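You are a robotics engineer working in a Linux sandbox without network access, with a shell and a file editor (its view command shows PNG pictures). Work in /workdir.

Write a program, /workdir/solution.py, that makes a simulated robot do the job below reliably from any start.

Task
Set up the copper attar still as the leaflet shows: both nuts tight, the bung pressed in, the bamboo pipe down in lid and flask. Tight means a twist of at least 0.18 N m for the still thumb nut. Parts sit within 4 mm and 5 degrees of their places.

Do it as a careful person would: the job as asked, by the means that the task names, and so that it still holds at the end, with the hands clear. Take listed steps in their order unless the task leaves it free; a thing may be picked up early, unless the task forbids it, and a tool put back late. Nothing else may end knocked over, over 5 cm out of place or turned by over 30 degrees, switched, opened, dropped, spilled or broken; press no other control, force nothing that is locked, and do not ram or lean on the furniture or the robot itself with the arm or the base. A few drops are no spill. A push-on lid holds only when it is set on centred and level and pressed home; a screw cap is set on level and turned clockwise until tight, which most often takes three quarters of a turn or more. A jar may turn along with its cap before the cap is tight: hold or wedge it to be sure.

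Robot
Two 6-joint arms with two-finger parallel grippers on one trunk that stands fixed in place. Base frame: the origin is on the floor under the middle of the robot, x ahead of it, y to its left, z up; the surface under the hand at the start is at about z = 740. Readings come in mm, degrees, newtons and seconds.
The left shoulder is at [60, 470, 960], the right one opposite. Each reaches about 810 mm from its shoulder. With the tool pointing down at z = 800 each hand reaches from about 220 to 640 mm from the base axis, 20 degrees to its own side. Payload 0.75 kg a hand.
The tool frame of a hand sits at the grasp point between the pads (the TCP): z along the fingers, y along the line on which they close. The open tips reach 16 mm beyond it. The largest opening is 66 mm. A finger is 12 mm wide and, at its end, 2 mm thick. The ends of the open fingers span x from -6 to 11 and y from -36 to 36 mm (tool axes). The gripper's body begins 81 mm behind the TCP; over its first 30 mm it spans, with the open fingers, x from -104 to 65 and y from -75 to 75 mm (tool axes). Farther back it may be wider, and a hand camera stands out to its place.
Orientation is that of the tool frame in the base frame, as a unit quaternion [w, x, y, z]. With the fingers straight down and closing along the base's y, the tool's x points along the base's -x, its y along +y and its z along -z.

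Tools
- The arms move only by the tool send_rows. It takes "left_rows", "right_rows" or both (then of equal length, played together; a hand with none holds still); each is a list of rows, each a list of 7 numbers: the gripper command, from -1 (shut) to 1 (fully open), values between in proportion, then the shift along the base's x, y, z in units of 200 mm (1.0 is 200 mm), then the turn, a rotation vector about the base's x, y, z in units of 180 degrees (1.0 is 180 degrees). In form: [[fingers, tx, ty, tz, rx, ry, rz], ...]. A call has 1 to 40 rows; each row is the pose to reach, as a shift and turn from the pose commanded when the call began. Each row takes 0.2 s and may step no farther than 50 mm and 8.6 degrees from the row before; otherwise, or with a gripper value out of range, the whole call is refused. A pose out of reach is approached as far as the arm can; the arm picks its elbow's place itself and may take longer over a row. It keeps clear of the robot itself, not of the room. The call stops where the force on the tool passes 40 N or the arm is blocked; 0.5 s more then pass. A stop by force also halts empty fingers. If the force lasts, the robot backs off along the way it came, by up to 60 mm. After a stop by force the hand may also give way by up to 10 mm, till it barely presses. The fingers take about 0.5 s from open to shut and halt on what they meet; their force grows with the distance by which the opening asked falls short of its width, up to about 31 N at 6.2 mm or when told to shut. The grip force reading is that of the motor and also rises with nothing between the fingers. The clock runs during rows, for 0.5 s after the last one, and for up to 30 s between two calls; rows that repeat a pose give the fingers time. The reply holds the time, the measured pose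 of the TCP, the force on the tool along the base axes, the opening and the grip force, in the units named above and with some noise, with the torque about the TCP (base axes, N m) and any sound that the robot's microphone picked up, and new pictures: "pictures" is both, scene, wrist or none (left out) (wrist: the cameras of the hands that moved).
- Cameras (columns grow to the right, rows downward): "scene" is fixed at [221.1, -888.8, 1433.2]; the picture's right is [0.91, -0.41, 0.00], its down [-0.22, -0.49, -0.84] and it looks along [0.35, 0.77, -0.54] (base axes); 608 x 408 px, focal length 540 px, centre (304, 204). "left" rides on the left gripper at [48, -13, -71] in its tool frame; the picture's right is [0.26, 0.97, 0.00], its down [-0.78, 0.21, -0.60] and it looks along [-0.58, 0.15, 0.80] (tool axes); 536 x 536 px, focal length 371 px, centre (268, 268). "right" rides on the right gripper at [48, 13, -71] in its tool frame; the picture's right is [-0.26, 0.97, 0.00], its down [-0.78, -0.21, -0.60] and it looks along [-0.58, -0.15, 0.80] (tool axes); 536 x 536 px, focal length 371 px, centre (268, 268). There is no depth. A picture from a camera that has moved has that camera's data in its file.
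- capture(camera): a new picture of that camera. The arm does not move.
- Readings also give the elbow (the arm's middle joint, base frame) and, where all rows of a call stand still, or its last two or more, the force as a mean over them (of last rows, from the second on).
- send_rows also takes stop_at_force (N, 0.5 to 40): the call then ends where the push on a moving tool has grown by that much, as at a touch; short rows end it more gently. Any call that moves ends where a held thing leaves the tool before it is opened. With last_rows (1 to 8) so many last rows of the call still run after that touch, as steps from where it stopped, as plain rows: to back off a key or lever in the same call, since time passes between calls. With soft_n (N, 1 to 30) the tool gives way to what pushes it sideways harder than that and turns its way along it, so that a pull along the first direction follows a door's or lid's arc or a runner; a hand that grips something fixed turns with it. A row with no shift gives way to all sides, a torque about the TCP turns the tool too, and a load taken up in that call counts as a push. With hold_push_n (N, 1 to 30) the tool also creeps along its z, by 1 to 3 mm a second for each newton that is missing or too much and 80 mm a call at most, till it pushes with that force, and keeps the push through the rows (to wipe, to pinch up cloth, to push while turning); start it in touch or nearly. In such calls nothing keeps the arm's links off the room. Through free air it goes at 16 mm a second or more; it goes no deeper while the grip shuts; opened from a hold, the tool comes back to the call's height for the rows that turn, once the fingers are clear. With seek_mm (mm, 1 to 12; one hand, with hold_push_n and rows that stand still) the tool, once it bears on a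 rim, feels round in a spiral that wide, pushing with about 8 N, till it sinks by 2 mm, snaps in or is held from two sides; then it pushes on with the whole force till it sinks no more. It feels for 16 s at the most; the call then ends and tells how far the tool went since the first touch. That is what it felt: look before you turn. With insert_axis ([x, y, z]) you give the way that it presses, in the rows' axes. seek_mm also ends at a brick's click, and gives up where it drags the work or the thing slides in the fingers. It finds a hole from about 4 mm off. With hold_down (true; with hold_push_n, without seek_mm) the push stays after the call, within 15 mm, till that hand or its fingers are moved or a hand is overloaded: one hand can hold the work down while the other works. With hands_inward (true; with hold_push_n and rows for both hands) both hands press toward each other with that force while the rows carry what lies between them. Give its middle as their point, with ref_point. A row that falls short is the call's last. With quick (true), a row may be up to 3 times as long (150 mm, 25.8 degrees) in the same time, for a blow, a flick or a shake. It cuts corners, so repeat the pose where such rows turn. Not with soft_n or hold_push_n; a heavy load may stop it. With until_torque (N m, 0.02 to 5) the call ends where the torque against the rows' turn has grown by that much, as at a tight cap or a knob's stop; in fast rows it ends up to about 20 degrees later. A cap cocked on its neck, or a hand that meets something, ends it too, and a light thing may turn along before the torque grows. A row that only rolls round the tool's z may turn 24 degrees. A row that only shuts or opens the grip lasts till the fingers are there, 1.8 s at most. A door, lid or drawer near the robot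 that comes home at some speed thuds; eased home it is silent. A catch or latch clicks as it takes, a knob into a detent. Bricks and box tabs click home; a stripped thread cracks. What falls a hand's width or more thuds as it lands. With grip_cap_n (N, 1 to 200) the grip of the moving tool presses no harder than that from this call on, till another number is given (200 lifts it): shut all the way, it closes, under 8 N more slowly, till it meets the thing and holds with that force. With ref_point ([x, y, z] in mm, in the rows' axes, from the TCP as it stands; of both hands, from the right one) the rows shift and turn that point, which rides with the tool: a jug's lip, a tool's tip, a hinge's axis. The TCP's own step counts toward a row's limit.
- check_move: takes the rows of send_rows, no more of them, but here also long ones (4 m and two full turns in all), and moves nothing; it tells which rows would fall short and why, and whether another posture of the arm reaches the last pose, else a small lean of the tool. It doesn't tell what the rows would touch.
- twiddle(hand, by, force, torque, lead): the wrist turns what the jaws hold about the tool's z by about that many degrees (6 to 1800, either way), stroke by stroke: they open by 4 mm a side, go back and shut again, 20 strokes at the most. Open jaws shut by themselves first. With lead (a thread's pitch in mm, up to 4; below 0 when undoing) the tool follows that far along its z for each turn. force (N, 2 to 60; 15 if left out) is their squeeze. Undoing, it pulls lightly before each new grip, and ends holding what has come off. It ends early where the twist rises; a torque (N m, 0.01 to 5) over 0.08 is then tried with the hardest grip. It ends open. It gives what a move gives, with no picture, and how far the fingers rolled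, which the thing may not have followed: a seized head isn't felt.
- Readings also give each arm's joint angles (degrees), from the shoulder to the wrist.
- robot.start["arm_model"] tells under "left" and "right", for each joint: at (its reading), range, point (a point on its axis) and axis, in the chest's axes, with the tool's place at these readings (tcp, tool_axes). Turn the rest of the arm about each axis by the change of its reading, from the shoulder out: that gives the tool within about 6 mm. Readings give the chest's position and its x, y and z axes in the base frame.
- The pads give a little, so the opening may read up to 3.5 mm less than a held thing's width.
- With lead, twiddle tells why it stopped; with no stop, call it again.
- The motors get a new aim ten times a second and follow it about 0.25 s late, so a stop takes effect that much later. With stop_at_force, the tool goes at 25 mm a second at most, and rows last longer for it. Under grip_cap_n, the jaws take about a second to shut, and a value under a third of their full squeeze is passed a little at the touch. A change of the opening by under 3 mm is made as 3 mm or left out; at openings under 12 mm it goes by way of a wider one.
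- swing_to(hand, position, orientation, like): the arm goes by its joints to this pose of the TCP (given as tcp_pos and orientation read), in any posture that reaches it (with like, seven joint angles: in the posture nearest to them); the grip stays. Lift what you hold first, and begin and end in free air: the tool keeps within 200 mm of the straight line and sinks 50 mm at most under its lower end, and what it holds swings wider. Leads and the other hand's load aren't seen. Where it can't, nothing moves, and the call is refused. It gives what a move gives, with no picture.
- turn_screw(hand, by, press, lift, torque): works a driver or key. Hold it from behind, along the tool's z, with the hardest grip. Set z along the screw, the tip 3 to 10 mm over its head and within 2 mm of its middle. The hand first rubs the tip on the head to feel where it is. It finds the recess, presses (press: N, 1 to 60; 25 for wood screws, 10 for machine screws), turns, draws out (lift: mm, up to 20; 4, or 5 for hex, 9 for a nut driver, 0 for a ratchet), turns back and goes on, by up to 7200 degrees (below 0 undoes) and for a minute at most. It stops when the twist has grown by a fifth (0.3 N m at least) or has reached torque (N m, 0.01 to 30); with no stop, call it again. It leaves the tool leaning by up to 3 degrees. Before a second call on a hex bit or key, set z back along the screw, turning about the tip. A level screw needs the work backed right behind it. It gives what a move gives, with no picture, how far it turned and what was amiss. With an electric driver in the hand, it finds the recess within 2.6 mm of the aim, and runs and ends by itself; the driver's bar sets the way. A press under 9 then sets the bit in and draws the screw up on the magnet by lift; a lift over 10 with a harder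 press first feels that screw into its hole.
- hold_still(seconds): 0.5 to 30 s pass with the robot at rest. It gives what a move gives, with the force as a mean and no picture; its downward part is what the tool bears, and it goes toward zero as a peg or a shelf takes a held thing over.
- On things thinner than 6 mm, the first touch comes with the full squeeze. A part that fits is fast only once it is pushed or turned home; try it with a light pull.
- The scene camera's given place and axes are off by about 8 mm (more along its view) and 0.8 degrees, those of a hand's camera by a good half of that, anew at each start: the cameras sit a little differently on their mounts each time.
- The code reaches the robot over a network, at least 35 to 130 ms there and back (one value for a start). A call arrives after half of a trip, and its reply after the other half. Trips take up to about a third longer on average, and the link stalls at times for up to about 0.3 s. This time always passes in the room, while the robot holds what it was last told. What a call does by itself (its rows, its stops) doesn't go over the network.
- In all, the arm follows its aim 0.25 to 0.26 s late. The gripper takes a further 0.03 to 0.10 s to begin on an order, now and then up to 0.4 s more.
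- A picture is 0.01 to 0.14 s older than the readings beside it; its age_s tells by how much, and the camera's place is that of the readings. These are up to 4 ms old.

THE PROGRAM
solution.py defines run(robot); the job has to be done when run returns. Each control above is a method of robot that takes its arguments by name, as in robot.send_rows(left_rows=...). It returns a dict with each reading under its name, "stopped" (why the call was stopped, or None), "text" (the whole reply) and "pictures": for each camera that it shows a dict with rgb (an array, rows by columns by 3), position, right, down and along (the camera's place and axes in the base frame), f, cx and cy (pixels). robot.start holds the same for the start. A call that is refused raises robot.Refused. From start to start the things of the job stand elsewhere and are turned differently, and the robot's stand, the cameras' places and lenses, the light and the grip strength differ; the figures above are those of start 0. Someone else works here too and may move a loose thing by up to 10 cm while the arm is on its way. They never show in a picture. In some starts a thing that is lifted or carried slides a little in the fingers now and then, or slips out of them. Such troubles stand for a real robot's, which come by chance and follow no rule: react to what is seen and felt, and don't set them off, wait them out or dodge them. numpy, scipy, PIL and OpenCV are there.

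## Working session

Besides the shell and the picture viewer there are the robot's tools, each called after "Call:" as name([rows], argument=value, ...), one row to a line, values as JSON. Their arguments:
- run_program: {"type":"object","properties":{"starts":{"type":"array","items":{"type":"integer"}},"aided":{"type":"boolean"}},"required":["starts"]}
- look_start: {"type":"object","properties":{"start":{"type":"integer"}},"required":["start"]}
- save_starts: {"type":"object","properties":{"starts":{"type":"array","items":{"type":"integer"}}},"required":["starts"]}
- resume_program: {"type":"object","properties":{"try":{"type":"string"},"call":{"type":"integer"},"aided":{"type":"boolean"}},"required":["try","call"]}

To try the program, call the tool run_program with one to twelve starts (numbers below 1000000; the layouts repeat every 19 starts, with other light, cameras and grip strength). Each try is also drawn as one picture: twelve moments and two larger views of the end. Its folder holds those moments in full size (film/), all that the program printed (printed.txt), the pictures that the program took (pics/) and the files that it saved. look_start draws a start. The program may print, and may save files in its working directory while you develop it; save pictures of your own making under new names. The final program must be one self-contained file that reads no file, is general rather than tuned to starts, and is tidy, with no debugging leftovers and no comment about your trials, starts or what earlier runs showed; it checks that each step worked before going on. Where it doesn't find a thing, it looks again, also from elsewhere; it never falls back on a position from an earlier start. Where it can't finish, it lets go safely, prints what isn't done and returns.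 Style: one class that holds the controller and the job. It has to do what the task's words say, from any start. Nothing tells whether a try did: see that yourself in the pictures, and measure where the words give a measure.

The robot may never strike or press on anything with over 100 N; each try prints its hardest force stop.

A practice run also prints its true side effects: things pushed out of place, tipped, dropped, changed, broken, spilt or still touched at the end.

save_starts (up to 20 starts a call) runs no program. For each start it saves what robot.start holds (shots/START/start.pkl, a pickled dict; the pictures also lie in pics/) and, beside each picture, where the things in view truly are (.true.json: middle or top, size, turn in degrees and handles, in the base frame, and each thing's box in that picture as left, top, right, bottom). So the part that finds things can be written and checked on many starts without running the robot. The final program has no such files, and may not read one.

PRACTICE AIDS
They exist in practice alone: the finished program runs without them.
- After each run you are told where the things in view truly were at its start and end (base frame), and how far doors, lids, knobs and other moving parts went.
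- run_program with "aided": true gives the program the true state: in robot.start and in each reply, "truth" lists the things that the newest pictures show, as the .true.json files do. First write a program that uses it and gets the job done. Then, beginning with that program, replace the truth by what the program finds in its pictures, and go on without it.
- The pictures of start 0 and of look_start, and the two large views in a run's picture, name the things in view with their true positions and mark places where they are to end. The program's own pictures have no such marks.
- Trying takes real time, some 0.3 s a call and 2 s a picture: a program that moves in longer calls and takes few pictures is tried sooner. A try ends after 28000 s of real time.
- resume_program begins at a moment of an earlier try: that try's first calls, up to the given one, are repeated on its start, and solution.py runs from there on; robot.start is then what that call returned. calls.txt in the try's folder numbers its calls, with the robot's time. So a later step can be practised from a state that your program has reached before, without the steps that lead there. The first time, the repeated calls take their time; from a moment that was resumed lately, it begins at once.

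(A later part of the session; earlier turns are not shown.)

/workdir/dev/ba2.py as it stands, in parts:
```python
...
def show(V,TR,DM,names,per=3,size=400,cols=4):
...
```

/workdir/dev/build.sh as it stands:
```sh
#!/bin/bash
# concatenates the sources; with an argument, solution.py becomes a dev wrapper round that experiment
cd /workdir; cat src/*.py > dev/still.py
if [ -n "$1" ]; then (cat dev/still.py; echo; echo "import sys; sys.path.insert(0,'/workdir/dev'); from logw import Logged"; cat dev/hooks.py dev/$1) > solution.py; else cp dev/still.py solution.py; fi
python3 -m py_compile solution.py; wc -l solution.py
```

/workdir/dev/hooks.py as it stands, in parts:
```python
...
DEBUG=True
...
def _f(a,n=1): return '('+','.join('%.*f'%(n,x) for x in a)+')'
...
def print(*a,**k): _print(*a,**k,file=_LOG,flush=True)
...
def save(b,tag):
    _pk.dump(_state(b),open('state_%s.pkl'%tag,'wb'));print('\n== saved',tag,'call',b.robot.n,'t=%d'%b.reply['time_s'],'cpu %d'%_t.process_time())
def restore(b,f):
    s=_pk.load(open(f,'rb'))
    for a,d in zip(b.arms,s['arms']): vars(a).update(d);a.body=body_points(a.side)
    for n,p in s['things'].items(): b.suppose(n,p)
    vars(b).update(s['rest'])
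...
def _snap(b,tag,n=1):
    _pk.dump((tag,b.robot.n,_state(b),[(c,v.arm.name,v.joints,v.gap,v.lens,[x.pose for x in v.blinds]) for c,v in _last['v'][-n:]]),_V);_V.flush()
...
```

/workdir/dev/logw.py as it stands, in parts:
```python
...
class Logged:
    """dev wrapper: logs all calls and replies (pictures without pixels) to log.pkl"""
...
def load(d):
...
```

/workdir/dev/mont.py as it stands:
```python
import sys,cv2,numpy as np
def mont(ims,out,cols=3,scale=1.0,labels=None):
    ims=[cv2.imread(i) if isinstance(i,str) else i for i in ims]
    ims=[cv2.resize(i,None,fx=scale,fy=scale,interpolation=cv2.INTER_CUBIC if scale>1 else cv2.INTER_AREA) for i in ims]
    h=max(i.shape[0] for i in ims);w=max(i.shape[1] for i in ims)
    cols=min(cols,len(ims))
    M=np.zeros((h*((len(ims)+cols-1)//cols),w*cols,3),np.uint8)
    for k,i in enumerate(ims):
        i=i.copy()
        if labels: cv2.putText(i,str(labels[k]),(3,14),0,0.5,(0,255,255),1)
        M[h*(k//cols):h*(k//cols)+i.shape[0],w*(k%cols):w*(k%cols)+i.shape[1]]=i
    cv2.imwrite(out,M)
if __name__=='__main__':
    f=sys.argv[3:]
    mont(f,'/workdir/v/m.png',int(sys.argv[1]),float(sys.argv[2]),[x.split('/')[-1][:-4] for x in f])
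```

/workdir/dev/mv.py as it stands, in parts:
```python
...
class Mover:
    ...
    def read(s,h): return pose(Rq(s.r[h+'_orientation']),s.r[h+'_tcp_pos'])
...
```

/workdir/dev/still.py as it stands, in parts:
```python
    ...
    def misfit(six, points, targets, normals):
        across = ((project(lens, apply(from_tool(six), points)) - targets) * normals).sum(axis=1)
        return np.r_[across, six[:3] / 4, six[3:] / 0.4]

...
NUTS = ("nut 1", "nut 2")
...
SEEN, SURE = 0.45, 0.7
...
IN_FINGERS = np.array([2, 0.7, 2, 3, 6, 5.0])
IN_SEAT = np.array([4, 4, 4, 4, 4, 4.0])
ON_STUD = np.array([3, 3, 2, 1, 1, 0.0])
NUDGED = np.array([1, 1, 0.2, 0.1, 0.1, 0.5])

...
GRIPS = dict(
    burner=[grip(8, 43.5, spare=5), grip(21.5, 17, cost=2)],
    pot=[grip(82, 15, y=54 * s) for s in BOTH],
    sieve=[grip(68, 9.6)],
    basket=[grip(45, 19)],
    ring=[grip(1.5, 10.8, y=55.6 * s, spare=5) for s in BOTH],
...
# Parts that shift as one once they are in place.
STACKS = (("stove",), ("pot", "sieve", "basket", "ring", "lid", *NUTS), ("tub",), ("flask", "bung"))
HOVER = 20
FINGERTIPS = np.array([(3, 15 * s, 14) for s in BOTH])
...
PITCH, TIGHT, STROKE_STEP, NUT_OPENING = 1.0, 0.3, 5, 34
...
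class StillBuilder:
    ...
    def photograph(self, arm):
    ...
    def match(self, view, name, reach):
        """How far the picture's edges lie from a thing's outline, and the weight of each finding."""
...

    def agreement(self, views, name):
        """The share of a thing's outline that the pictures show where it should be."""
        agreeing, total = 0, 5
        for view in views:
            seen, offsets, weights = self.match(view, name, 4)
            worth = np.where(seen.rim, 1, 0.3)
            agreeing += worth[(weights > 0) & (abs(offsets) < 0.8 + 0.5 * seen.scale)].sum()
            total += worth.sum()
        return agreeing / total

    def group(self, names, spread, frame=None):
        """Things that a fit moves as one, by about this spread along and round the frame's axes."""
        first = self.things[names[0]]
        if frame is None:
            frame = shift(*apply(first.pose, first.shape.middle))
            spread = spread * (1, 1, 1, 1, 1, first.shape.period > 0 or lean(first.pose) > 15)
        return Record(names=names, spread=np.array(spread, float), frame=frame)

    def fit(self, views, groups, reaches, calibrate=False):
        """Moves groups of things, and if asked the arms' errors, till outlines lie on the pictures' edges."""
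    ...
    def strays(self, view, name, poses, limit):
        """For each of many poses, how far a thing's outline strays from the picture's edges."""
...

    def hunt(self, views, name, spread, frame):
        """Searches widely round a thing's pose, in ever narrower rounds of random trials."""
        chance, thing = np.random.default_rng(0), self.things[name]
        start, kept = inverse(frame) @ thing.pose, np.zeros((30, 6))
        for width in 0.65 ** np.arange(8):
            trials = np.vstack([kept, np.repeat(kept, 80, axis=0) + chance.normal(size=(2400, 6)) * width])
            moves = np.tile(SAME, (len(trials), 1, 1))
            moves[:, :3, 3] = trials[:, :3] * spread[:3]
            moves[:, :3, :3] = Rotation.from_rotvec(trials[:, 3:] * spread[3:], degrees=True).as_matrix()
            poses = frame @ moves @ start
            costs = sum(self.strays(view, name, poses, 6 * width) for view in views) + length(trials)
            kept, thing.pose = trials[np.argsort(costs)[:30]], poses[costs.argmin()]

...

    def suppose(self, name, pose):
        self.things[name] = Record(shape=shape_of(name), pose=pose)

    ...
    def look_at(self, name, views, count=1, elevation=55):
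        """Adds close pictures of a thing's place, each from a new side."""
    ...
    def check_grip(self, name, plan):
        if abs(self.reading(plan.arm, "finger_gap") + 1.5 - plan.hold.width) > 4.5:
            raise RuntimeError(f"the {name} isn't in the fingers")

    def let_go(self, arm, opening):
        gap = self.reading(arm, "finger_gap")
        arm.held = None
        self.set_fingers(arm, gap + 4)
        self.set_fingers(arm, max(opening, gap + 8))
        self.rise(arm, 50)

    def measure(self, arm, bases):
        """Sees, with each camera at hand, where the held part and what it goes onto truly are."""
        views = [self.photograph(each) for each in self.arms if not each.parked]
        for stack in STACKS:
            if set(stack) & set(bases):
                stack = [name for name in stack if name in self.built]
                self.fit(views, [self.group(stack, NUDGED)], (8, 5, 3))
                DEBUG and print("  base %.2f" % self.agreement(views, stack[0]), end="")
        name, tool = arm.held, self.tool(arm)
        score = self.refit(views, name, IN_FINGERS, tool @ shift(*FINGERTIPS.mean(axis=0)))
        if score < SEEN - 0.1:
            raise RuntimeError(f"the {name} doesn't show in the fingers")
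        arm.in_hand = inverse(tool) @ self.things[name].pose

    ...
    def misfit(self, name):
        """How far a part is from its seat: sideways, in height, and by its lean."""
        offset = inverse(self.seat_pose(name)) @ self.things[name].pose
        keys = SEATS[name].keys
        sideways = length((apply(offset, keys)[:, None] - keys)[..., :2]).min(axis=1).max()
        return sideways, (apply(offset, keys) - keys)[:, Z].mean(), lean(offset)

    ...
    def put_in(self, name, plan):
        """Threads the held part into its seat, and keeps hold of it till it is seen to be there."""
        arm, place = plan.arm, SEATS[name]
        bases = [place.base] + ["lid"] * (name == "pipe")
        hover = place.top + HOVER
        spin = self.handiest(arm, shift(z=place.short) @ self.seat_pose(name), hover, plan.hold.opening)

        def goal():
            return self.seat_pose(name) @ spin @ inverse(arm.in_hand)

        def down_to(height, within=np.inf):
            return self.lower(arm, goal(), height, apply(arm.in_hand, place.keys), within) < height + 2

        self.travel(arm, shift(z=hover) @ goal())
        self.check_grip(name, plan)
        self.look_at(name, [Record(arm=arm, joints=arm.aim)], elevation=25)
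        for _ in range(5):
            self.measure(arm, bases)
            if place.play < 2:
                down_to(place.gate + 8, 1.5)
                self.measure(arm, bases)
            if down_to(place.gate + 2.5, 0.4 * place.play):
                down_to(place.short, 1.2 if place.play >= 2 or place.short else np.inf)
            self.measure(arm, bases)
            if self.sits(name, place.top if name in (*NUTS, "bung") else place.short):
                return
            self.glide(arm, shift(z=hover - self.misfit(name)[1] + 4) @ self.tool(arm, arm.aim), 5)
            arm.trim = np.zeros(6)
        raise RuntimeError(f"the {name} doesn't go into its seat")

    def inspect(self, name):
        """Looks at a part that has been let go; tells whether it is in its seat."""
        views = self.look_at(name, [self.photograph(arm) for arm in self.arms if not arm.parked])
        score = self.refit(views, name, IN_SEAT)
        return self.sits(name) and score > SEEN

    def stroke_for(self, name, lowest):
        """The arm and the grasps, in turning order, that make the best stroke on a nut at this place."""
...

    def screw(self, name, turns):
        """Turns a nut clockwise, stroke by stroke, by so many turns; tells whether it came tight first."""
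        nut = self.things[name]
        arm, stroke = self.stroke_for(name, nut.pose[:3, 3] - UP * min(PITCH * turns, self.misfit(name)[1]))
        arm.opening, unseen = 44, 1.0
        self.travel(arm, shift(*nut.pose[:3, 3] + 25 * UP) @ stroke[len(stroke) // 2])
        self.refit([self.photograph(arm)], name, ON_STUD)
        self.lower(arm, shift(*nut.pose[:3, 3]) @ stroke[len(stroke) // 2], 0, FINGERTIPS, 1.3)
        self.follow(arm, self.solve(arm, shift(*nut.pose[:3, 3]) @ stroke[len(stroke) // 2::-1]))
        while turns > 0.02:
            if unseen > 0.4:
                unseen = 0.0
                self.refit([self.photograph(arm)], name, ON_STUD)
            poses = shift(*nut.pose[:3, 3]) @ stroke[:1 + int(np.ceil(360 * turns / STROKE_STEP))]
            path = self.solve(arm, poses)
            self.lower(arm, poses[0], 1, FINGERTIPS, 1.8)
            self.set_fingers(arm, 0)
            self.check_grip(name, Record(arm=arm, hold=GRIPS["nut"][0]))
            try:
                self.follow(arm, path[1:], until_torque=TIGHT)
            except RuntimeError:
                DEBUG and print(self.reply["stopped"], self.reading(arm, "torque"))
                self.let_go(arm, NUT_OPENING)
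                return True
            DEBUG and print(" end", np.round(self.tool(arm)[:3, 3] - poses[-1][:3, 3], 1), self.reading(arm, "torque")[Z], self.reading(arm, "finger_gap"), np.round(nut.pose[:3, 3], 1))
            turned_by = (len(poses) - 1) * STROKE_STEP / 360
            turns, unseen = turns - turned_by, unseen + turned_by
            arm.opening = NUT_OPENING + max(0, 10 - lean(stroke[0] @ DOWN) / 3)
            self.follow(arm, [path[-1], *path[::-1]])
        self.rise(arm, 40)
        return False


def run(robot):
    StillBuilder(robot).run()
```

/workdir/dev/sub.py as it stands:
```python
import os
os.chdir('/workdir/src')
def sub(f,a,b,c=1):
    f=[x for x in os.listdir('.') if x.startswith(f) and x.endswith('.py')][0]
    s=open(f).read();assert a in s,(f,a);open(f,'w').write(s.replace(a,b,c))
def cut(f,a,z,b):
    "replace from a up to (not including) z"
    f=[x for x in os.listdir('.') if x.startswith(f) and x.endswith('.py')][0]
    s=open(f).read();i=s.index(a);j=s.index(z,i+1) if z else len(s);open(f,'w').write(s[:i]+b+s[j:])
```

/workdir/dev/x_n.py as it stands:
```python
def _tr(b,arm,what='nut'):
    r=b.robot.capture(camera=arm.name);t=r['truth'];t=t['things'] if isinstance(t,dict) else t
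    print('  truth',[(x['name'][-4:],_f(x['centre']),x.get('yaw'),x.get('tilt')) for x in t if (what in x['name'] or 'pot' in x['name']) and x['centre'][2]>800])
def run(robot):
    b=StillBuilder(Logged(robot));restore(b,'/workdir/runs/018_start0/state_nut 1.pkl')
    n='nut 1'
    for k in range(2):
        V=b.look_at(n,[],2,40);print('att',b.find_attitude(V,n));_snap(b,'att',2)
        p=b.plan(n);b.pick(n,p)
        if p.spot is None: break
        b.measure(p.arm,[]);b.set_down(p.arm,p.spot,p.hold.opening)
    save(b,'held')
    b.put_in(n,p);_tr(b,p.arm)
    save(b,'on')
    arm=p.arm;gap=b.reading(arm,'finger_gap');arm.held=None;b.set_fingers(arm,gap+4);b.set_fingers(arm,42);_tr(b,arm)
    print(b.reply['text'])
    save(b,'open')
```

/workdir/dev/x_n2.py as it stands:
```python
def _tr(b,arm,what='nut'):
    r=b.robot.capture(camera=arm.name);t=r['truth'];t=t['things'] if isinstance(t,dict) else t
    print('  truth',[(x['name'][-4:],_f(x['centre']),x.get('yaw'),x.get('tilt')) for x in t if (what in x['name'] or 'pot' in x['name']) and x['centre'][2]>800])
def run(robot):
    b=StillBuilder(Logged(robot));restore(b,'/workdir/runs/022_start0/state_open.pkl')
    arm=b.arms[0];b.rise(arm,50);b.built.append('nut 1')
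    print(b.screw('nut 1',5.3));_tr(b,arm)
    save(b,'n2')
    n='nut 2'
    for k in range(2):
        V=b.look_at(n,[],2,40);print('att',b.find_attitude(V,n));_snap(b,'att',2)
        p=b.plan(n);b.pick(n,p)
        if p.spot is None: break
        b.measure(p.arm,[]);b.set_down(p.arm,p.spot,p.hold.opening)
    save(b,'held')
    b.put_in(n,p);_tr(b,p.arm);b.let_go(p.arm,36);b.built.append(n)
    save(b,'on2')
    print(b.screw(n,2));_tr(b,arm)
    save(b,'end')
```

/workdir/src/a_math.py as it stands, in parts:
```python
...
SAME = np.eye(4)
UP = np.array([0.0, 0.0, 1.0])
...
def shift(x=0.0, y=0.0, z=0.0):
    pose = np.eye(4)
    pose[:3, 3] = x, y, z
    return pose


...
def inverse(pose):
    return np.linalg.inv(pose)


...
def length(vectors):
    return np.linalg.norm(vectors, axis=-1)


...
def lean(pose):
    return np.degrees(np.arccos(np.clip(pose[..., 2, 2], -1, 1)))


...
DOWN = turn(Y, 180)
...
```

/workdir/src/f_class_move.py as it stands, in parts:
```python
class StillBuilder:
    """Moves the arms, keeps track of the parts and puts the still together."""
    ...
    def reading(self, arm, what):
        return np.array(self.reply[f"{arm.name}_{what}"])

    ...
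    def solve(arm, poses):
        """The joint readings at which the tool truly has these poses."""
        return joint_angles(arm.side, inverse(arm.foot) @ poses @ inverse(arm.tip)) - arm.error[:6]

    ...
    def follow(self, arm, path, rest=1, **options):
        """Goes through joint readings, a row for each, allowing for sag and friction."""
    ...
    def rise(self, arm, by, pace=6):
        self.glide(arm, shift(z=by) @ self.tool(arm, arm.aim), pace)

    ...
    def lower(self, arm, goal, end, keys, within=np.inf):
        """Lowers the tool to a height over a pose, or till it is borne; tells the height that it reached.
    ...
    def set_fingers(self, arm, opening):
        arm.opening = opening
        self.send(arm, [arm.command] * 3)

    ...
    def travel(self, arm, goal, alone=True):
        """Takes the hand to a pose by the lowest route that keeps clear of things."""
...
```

```bash
cd /workdir/dev; export OMP_NUM_THREADS=1; python3 - <<'E'
from sub import *
cut('g_','    def agreement','    def group','''    def agreement(self, views, *names):
        """The share of the things' outlines that the pictures show where they should be."""
        agreeing, total = 0, 5
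        for view, name in itertools.product(views, names):
            seen, offsets, weights = self.match(view, name, 4)
            worth = np.where(seen.rim, 1, 0.3)
            agreeing += worth[(weights > 0) & (abs(offsets) < 0.8 + 0.5 * seen.scale)].sum()
            total += worth.sum()
        return agreeing / total

''')
cut('g_','    def hunt','    def suppose','''    def hunt(self, views, group):
        """Searches widely round a group's pose, in ever narrower rounds of random trials."""
        chance, kept = np.random.default_rng(0), np.zeros((30, 6))
        starts = {name: self.things[name].pose for name in group.names}
        for width in 0.65 ** np.arange(8):
            trials = np.vstack([kept, np.repeat(kept, 80, axis=0) + chance.normal(size=(2400, 6)) * width])
            moves = np.tile(SAME, (len(trials), 1, 1))
            moves[:, :3, 3] = trials[:, :3] * group.spread[:3]
            moves[:, :3, :3] = Rotation.from_rotvec(trials[:, 3:] * group.spread[3:], degrees=True).as_matrix()
            moves = group.frame @ moves @ inverse(group.frame)
            costs = length(trials) + sum(self.strays(view, name, moves @ starts[name], 6 * width)
                                         for view in views for name in starts)
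            kept = trials[np.argsort(costs)[:30]]
            for name, start in starts.items():
                self.things[name].pose = moves[costs.argmin()] @ start

    def refit(self, views, names, spread, frame=None):
        """Fits things that have probably stayed put, but may have moved as one; tells how well they then show."""
        def place(poses):
            for name, pose in zip(names, poses):
                self.things[name].pose = pose

        starts, results = [self.things[name].pose for name in names], []
        for freedom in (0.1, 1, 3):
            place(starts)
            if freedom >= 1:
                self.hunt(views, self.group(names, spread * freedom, frame))
            self.fit(views, [self.group(names, spread * 0.15, frame)], (4, 3, 3))
            results.append((self.agreement(views, *names) - 0.03 * min(freedom, 2),
                            [self.things[name].pose for name in names]))
            score, poses = max(results, key=lambda result: result[0])
            if freedom >= 1 and score > SURE - 0.1:
                break
        DEBUG and print("  " + names[0], [round(float(r[0]), 2) for r in results], end="")
        place(poses)
        return score

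''')
cut('h_','        for stack in STACKS:','        if score < SEEN - 0.1','''        for base in bases:
            self.refit(views, self.stack(base), NUDGED)
        name, tool = arm.held, self.tool(arm)
        score = self.refit(views, [name], IN_FINGERS, tool @ shift(*FINGERTIPS.mean(axis=0)))
''')
sub('h_','    def measure(self','''    def stack(self, name):
        """A part, with those that shift along with it."""
        return [name] + [part for stack in STACKS if name in stack for part in stack if part in self.built and part != name]

    def measure(self''')
sub('h_','self.refit(views, name, IN_SEAT)','self.refit(views, [name], IN_SEAT)')
sub('h_','bases = [place.base] + ["lid"] * (name == "pipe")','bases = ["lid"] * (name in (*NUTS, "pipe")) + [place.base]')
sub('h_','place.top if name in (*NUTS, "bung") else place.short','place.gate - 6 if name in (*NUTS, "bung") else place.short')
sub('e_','STACKS = (("stove",), ("pot", "sieve", "basket", "ring", "lid", *NUTS), ("tub",), ("flask", "bung"))','STACKS = (("pot", "sieve", "basket", "ring", *NUTS), ("flask", "bung"))')
sub('e_','NUDGED = np.array([1, 1, 0.2, 0.1, 0.1, 0.5])','NUDGED = np.array([4, 4, 1, 0.5, 0.5, 2])')
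cut('h_','    def screw',None,'''    def screw(self, name, turns):
        """Turns a nut clockwise, stroke by stroke, by so many turns; tells whether it came tight first."""
        nut = self.things[name]
        arm, stroke = self.stroke_for(name, nut.pose[:3, 3] - UP * min(PITCH * turns, self.misfit(name)[1]))
        middle = len(stroke) // 2 * (len(stroke) * STROKE_STEP < 180)
        arm.opening, unseen = 44, 1.0
        self.travel(arm, shift(*nut.pose[:3, 3] + 25 * UP) @ stroke[middle])
        self.track_nut(arm, name)
        self.lower(arm, shift(*nut.pose[:3, 3]) @ stroke[middle], 1, FINGERTIPS, 1.8)
        self.follow(arm, self.solve(arm, shift(*nut.pose[:3, 3]) @ stroke[middle::-1]))
        while turns > 0.02:
            if unseen > 0.4 or length(self.pot_shift()) > 1.5:
                unseen = 0.0
                self.track_nut(arm, name)
            poses = shift(*nut.pose[:3, 3]) @ stroke[:1 + int(np.ceil(360 * turns / STROKE_STEP))]
            self.lower(arm, poses[0], 1, FINGERTIPS, 1.5)
            self.set_fingers(arm, 0)
            self.check_grip(name, Record(arm=arm, hold=GRIPS["nut"][0]))
            turned_by = (len(poses) - 1) * STROKE_STEP / 360
            poses[:, :3, 3] -= np.linspace(0, 1, len(poses))[:, None] * (self.pot_shift() + (1 + PITCH * turned_by) * UP)
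            try:
                self.follow(arm, self.solve(arm, poses[1:]), until_torque=TIGHT)
            except RuntimeError:
                DEBUG and print(self.reply["stopped"], self.reading(arm, "torque"), turns)
                self.let_go(arm, NUT_OPENING)
                return True
            DEBUG and print(" end", np.round(self.tool(arm)[:3, 3] - poses[-1][:3, 3], 1), self.reading(arm, "torque")[Z], self.reading(arm, "finger_gap"), np.round(nut.pose[:3, 3], 1))
            turns, unseen = turns - turned_by, unseen + turned_by
            arm.opening = NUT_OPENING + max(0, 10 - lean(stroke[0] @ DOWN) / 3)
            self.follow(arm, [arm.aim, *self.solve(arm, shift(*nut.pose[:3, 3]) @ stroke[len(poses) - 1::-1])])
        self.rise(arm, 40)
        return False

    def track_nut(self, arm, name):
        """Sees where a nut is now; pot and lid have slid along with it."""
        before = self.things[name].pose
        self.refit([self.photograph(arm)], [name], ON_STUD)
        for part in (*self.stack(name)[1:], "lid"):
            self.things[part].pose = shift(*(self.things[name].pose - before)[:2, 3]) @ self.things[part].pose

    def pot_shift(self):
        """How far the pot has slid along its lugs, from the middle of the stove."""
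        seat_pose = self.seat_pose("pot")
        return seat_pose[:3, Y] * (inverse(seat_pose) @ self.things["pot"].pose)[Y, 3]

''')
s=open('../dev/x_n.py').read()
s=s[:s.index('def run')]+'''def run(robot):
    b=StillBuilder(Logged(robot));restore(b,'/workdir/runs/026_start0/state_end.pkl')
    arm=b.arms[0]
    def look():
        V=b.look_at('lid',[],2,35)
        for n in ('lid','pot',*NUTS): b.refit(V,[n],IN_SEAT)
        _snap(b,'look',2)
        print([(n,_f(b.misfit(n))) for n in ('pot','lid',*NUTS)],b.pot_shift());_tr(b,arm)
    look()
    print(b.screw('nut 2',3.5));_tr(b,arm)
    save(b,'near')
    for n in ('nut 2','nut 1','nut 2','nut 1','nut 2'):
        print(n,b.screw(n,2));_tr(b,arm)
    look()
    save(b,'end')
'''
open('../dev/x_n2.py','w').write(s)
E
./build.sh x_n2.py
```

```text
1626 solution.py
```

Call:
resume_program(try="026_start0", call=743, aided=true)

```text
start 0: the program crashed; ended at 1967 s after 266 calls; force stops 1, the hardest at 50 N; side effects: st lid is still touched; st nut1 is still touched; picture: runs/027_start0/film.png
truly, at the start (base frame, mm): clay stove middle [548.0, 5.0, 787.0], turned -93.0 degrees; spirit burner middle [315.0, 437.0, 757.0], turned -21.0 degrees; still pot middle [592.0, 264.0, 800.0], turned -90.0 degrees; steam sieve middle [640.0, 437.0, 785.0], turned 104.0 degrees; petal basket middle [467.0, 431.0, 770.0], turned -102.0 degrees; sealing ring middle [360.0, 85.0, 744.0], turned -90.0 degrees; still lid middle [355.0, 260.0, 766.0], turned -5.0 degrees; cooling tub middle [542.0, -304.0, 772.0], turned -97.0 degrees; receiver flask middle [711.0, -442.0, 802.0], turned -157.0 degrees; bamboo pipe middle [424.0, -362.0, 811.0], turned -87.0 degrees; still thumb nut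 middle [387.0, -152.0, 748.0], turned 92.0 degrees; still thumb nut middle [366.0, -94.0, 748.0], turned 32.0 degrees; cork bung middle [392.0, -216.0, 752.0], turned -98.0 degrees; nut holder middle [342.0, -46.0, 750.0], turned -105.0 degrees; pipe holder middle [424.0, -362.0, 782.0], turned -87.0 degrees
truly, at the end (base frame, mm): clay stove middle [548.0, 5.0, 787.0], turned -93.0 degrees; still pot middle [550.0, 79.0, 857.0], turned -94.0 degrees; still lid middle [547.0, 52.0, 918.0], turned 87.0 degrees; cooling tub middle [542.0, -304.0, 772.0], turned -97.0 degrees; receiver flask middle [711.0, -442.0, 802.0], turned -157.0 degrees; bamboo pipe middle [424.0, -362.0, 811.0], turned -87.0 degrees; still thumb nut middle [476.0, 64.0, 905.0], turned -146.0 degrees; still thumb nut middle [622.0, 53.0, 905.0], turned 37.0 degrees; cork bung middle [392.0, -216.0, 752.0], turned -98.0 degrees; nut holder middle [342.0, -46.0, 750.0], turned -105.0 degrees; leaflet middle [816.0, -60.0, 873.0], turned -81.0 degrees; pipe holder middle [424.0, -362.0, 782.0], turned -87.0 degrees
Traceback (most recent call last):
  File "solution.py", line 1624, in run
    print(n,b.screw(n,2));_tr(b,arm)
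            ~~~~~~~^^^^^
  File "solution.py", line 1531, in screw
    self.lower(arm, poses[0], 1, FINGERTIPS, 1.5)
    ~~~~~~~~~~^^^^^^^^^^^^^^^^^^^^^^^^^^^^^^^^^^^
  File "solution.py", line 867, in lower
    self.glide(arm, shift(z=aimed) @ goal, 4)
    ~~~~~~~~~~^^^^^^^^^^^^^^^^^^^^^^^^^^^^^^^
  File "solution.py", line 828, in glide
    self.follow(arm, np.clip(self.solve(arm, poses), JOINT_LOW - 2, JOINT_HIGH + 2), **options)
    ~~~~~~~~~~~^^^^^^^^^^^^^^^^^^^^^^^^^^^^^^^^^^^^^^^^^^^^^^^^^^^^^^^^^^^^^^^^^^^^^^^^^^^^^^^^
  File "solution.py", line 816, in follow
    self.send(arm, commands + commands[-1:] * rest, **options)
    ~~~~~~~~~^^^^^^^^^^^^^^^^^^^^^^^^^^^^^^^^^^^^^^^^^^^^^^^^^
  File "solution.py", line 1587, in g
    try: r=f(self,*a,**k)
           ~^^^^^^^^^^^^^
  File "solution.py", line 806, in send
    raise RuntimeError(f"the {arm.name} arm stopped: {reason}")
RuntimeError: the left arm stopped: stopped in row 4 (left hand): the force on the tool passed its limit at 50 N (the readings are from after the stop); the commanded pose is now the measured one
```

```bash
cd /workdir; cat runs/027_start0/dev.txt | sed 's/nut . \[/[/'; tail -1 runs/027_start0/calls.txt
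```

```text
  lid [0.94, 0.91]  pot [0.7, 0.77]  [0.23, 0.91]  nut 2 [0.57, 0.83][('pot', '(3.9,3.2,0.9)'), ('lid', '(3.1,-2.2,1.0)'), ('nut 1', '(1.8,-1.0,3.4)'), ('nut 2', '(0.5,1.1,2.0)')] [-3.01097064  0.13149419  0.00186716]
  truth [(' pot', '(548.0,92.0,855.0)', -92.0, 0), (' nut', '(476.0,95.0,909.0)', 171.0, 0), (' nut', '(621.0,89.0,912.0)', 49.0, 0)]
  [0.91, 0.9] 23.6/3.9!1 8.1/1.1 4.5/1.2 2.8/1.0 -3.0/0.6 -0.7/2.1 0.7/0.7 |  nut 2 [0.94, 0.92] 0.3/1.8 0.4/1.9 0.6/0.5 | end [0.3 1.8 2.6] 0.14 25.4 [619.7  96.4 904.5]
  [0.41, 0.88] 0.2/2.5 0.3/1.2 | end [0.3 1.5 2.5] 0.14 25.1 [621.   94.4 904.5]
  [0.81, 0.9] 0.6/1.1 | end [2.3 4.1 2.7] 0.15 24.8 [622.1  92.7 904.4]
 0.7/1.5 | end [2.  2.5 2.1] 0.14 24.5 [622.1  92.7 904.4]
 0.6/1.3 |stopped in row 11 (left hand): the held thing left the tool; the commanded pose is now the measured one [-0.03 -0.02 -0.01] 2.7222222222222214
True
  truth [(' pot', '(556.0,90.0,855.0)', -95.0, 0), (' nut', '(483.0,96.0,909.0)', 169.0, 0), (' nut', '(629.0,84.0,911.0)', 46.0, 0)]

== saved near call 50 t=1494 cpu 8
  [0.37, 0.88] 21.6/2.3 10.5/0.5!1 4.6/0.3 -0.9/0.4 |  nut 2 [0.94, 0.91] 0.8/2.3 2.6/1.3 2.3/0.7 -4.8/1.1 3.0/0.4 3.3/1.1 0.6/0.3 | end [4.1 7.5 3. ] 0.12 24.5 [626.7  91.9 903.9]
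  [0.81, 0.89] 0.5/1.6!1 -0.0/0.5 | end [4.2 7.7 2.9] 0.13 24.5 [625.9  90.7 903.7]
  [0.91, 0.88] -0.3/0.8 | end [4.  7.6 2.2] 0.11 24.5 [625.6  90.6 903.5]
  [0.91, 0.87] 1.0/1.0 | end [3.4 5.5 3.1] 0.18 24.5 [625.4  90.5 903.3]
  [0.93, 0.9] -0.7/1.0 | end [3.7 6.2 1.8] 0.14 24.8 [625.3  90.5 903.2]
  [0.94, 0.9] -0.9/1.0 | end [3.  6.4 1.3] 0.16 24.8 [625.2  90.3 903.1]
  [0.92, 0.91] -0.9/1.6 -0.2/1.7 -3.0/1.4 0.4/1.9 0.8/0.6 | end [3.7 6.1 2.9] 0.11 24.5 [625.1  90.4 903. ]
  [0.94, 0.91] 1.4/1.2 | end [3.6 5.8 3.9] 0.15 24.5 [624.9  90.5 902.8]
  [0.86, 0.91] 4.2/1.0 0.8/1.2 | end [3.2 5.6 2.4] 0.14 24.8 [624.8  91.5 902.2]
  [0.91, 0.91] 0.8/1.3!2 | end [3.9 5.9 3.4] 0.12 24.5 [624.9  91.  902.1]
  [0.94, 0.91] 1.3/0.6!1 | end [3.1 4.4 3. ] 0.12 24.5 [624.9  90.8 902.1]
  [0.92, 0.89] 0.4/0.8!1 | end [3.7 5.  3.1] 0.13 24.5 [624.8  90.7 902. ]
nut 2 False
  truth [(' pot', '(555.0,92.0,856.0)', -95.0, 4), (' nut', '(483.0,101.0,909.0)', 168.0, 4), (' nut', '(628.0,89.0,909.0)', 52.0, 4)]
  [0.34, 0.87] 18.4/4.1 7.1/1.5 2.6/1.0 5.0/1.5 1.2/0.8 |  nut 1 [0.91, 0.87] 1.4/1.0 | end [1.9 1.4 2.4] 0.11 24.5 [482.  101.1 902.7]
  [0.94, 0.89] 0.6/1.7 -1.8/2.3 0.8/1.4 |stopped in row 13 (left hand): the torque grew by the amount asked; the commanded pose is now the measured one [-0.06 -0.06 -0.18] 1.2361111111111112
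nut 1 True
  truth [(' pot', '(554.0,90.0,855.0)', -95.0, 0), (' nut', '(482.0,96.0,908.0)', -149.0, 0), (' nut', '(627.0,83.0,909.0)', 52.0, 0)]
  [0.23, 0.89] 21.3/3.2 21.1/1.7 16.0/0.2 8.2/0.3 1.3/0.3 |  nut 2 [0.88, 0.87] -0.3/4.1 0.3/3.3 -0.6/1.4 | end [3.  7.1 1.8] 0.13 24.5 [623.9  90.8 902.1]
  [0.88, 0.9] 1.1/2.4!1 1.2/0.8 | end [3.4 4.7 3.2] 0.15 24.5 [624.7  90.3 901.4]
  [0.91, 0.9] 0.1/1.3!2 | end [3.  5.4 2.7] 0.14 24.5 [624.9  90.4 901.6]
  [0.94, 0.91] 0.9/0.7 | end [3.7 6.1 2.9] 0.18 24.8 [624.7  90.3 901.4]
  [0.94, 0.91] 1.4/1.6 1.8/0.7 | end [3.  4.2 3.8] 0.07 24.5 [624.4  90.3 901.1]
  [0.93, 0.91] 0.3/1.4 | end [3.  4.6 2.3] 0.25 24.8 [624.5  90.4 901.2]
  [0.91, 0.89] 0.3/0.9 |stopped in row 10 (left hand): the held thing left the tool; the commanded pose is now the measured one [ 0.12  0.08 -0.02] 0.9999999999999997
nut 2 True
  truth [(' pot', '(553.0,79.0,857.0)', -93.0, 26), (' nut', '(479.0,60.0,904.0)', -147.0, 26), (' nut', '(625.0,51.0,904.0)', 38.0, 26)]
  [0.08, 0.27, 0.78] -27.3/43.6!5 -10.4/34.1!6 -1.8/36.6 -19.2/32.4 -2.5/34.0 0.8/34.0 9.1/34.5!8 -3.9/32.8 3.7/35.0!12 2.6/32.8!18 -2.0/34.6!16 0.1/33.9!13 3.1/34.2!21 -1.3/33.7!11 1.2/34.9 10.9/33.4!19 -6.0/31.8!4 7.2/33.4!3 -1.9/32.6 0.4/33.7 -0.2/33.6!8 -0.3/33.5 |  nut 1 [0.47, 0.76] -13.2/16.7!161009 1966.8 s send_rows
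```

```bash
cd /workdir/dev; export OMP_NUM_THREADS=1; python3 - <<'E'
from off import *
L=[e for e in load('/workdir/runs/027_start0') if e[1]=='capture']
print([e[0] for e in L])
ims=[];lab=[]
for n in (31,50,110,222,240):
    e=min(L,key=lambda e:abs(e[0]-n));ims.append(list(e[3]['pictures'].values())[0]['rgb'][...,::-1].copy());lab.append(str(e[0]))
ims.append(cv2.resize(cv2.imread(sorted(glob.glob('/workdir/runs/027_start0/film/*.png'))[-1])[:,100:508],(536,536)));lab.append('end')
mont(ims,'../v/m.png',3,1,lab)
E
```

```text
[2, 7, 8, 13, 22, 29, 35, 50, 54, 60, 71, 77, 82, 87, 92, 97, 106, 111, 117, 122, 127, 133, 136, 143, 152, 161, 166, 173, 180, 186, 191, 196, 202, 207, 214, 219, 264]
```

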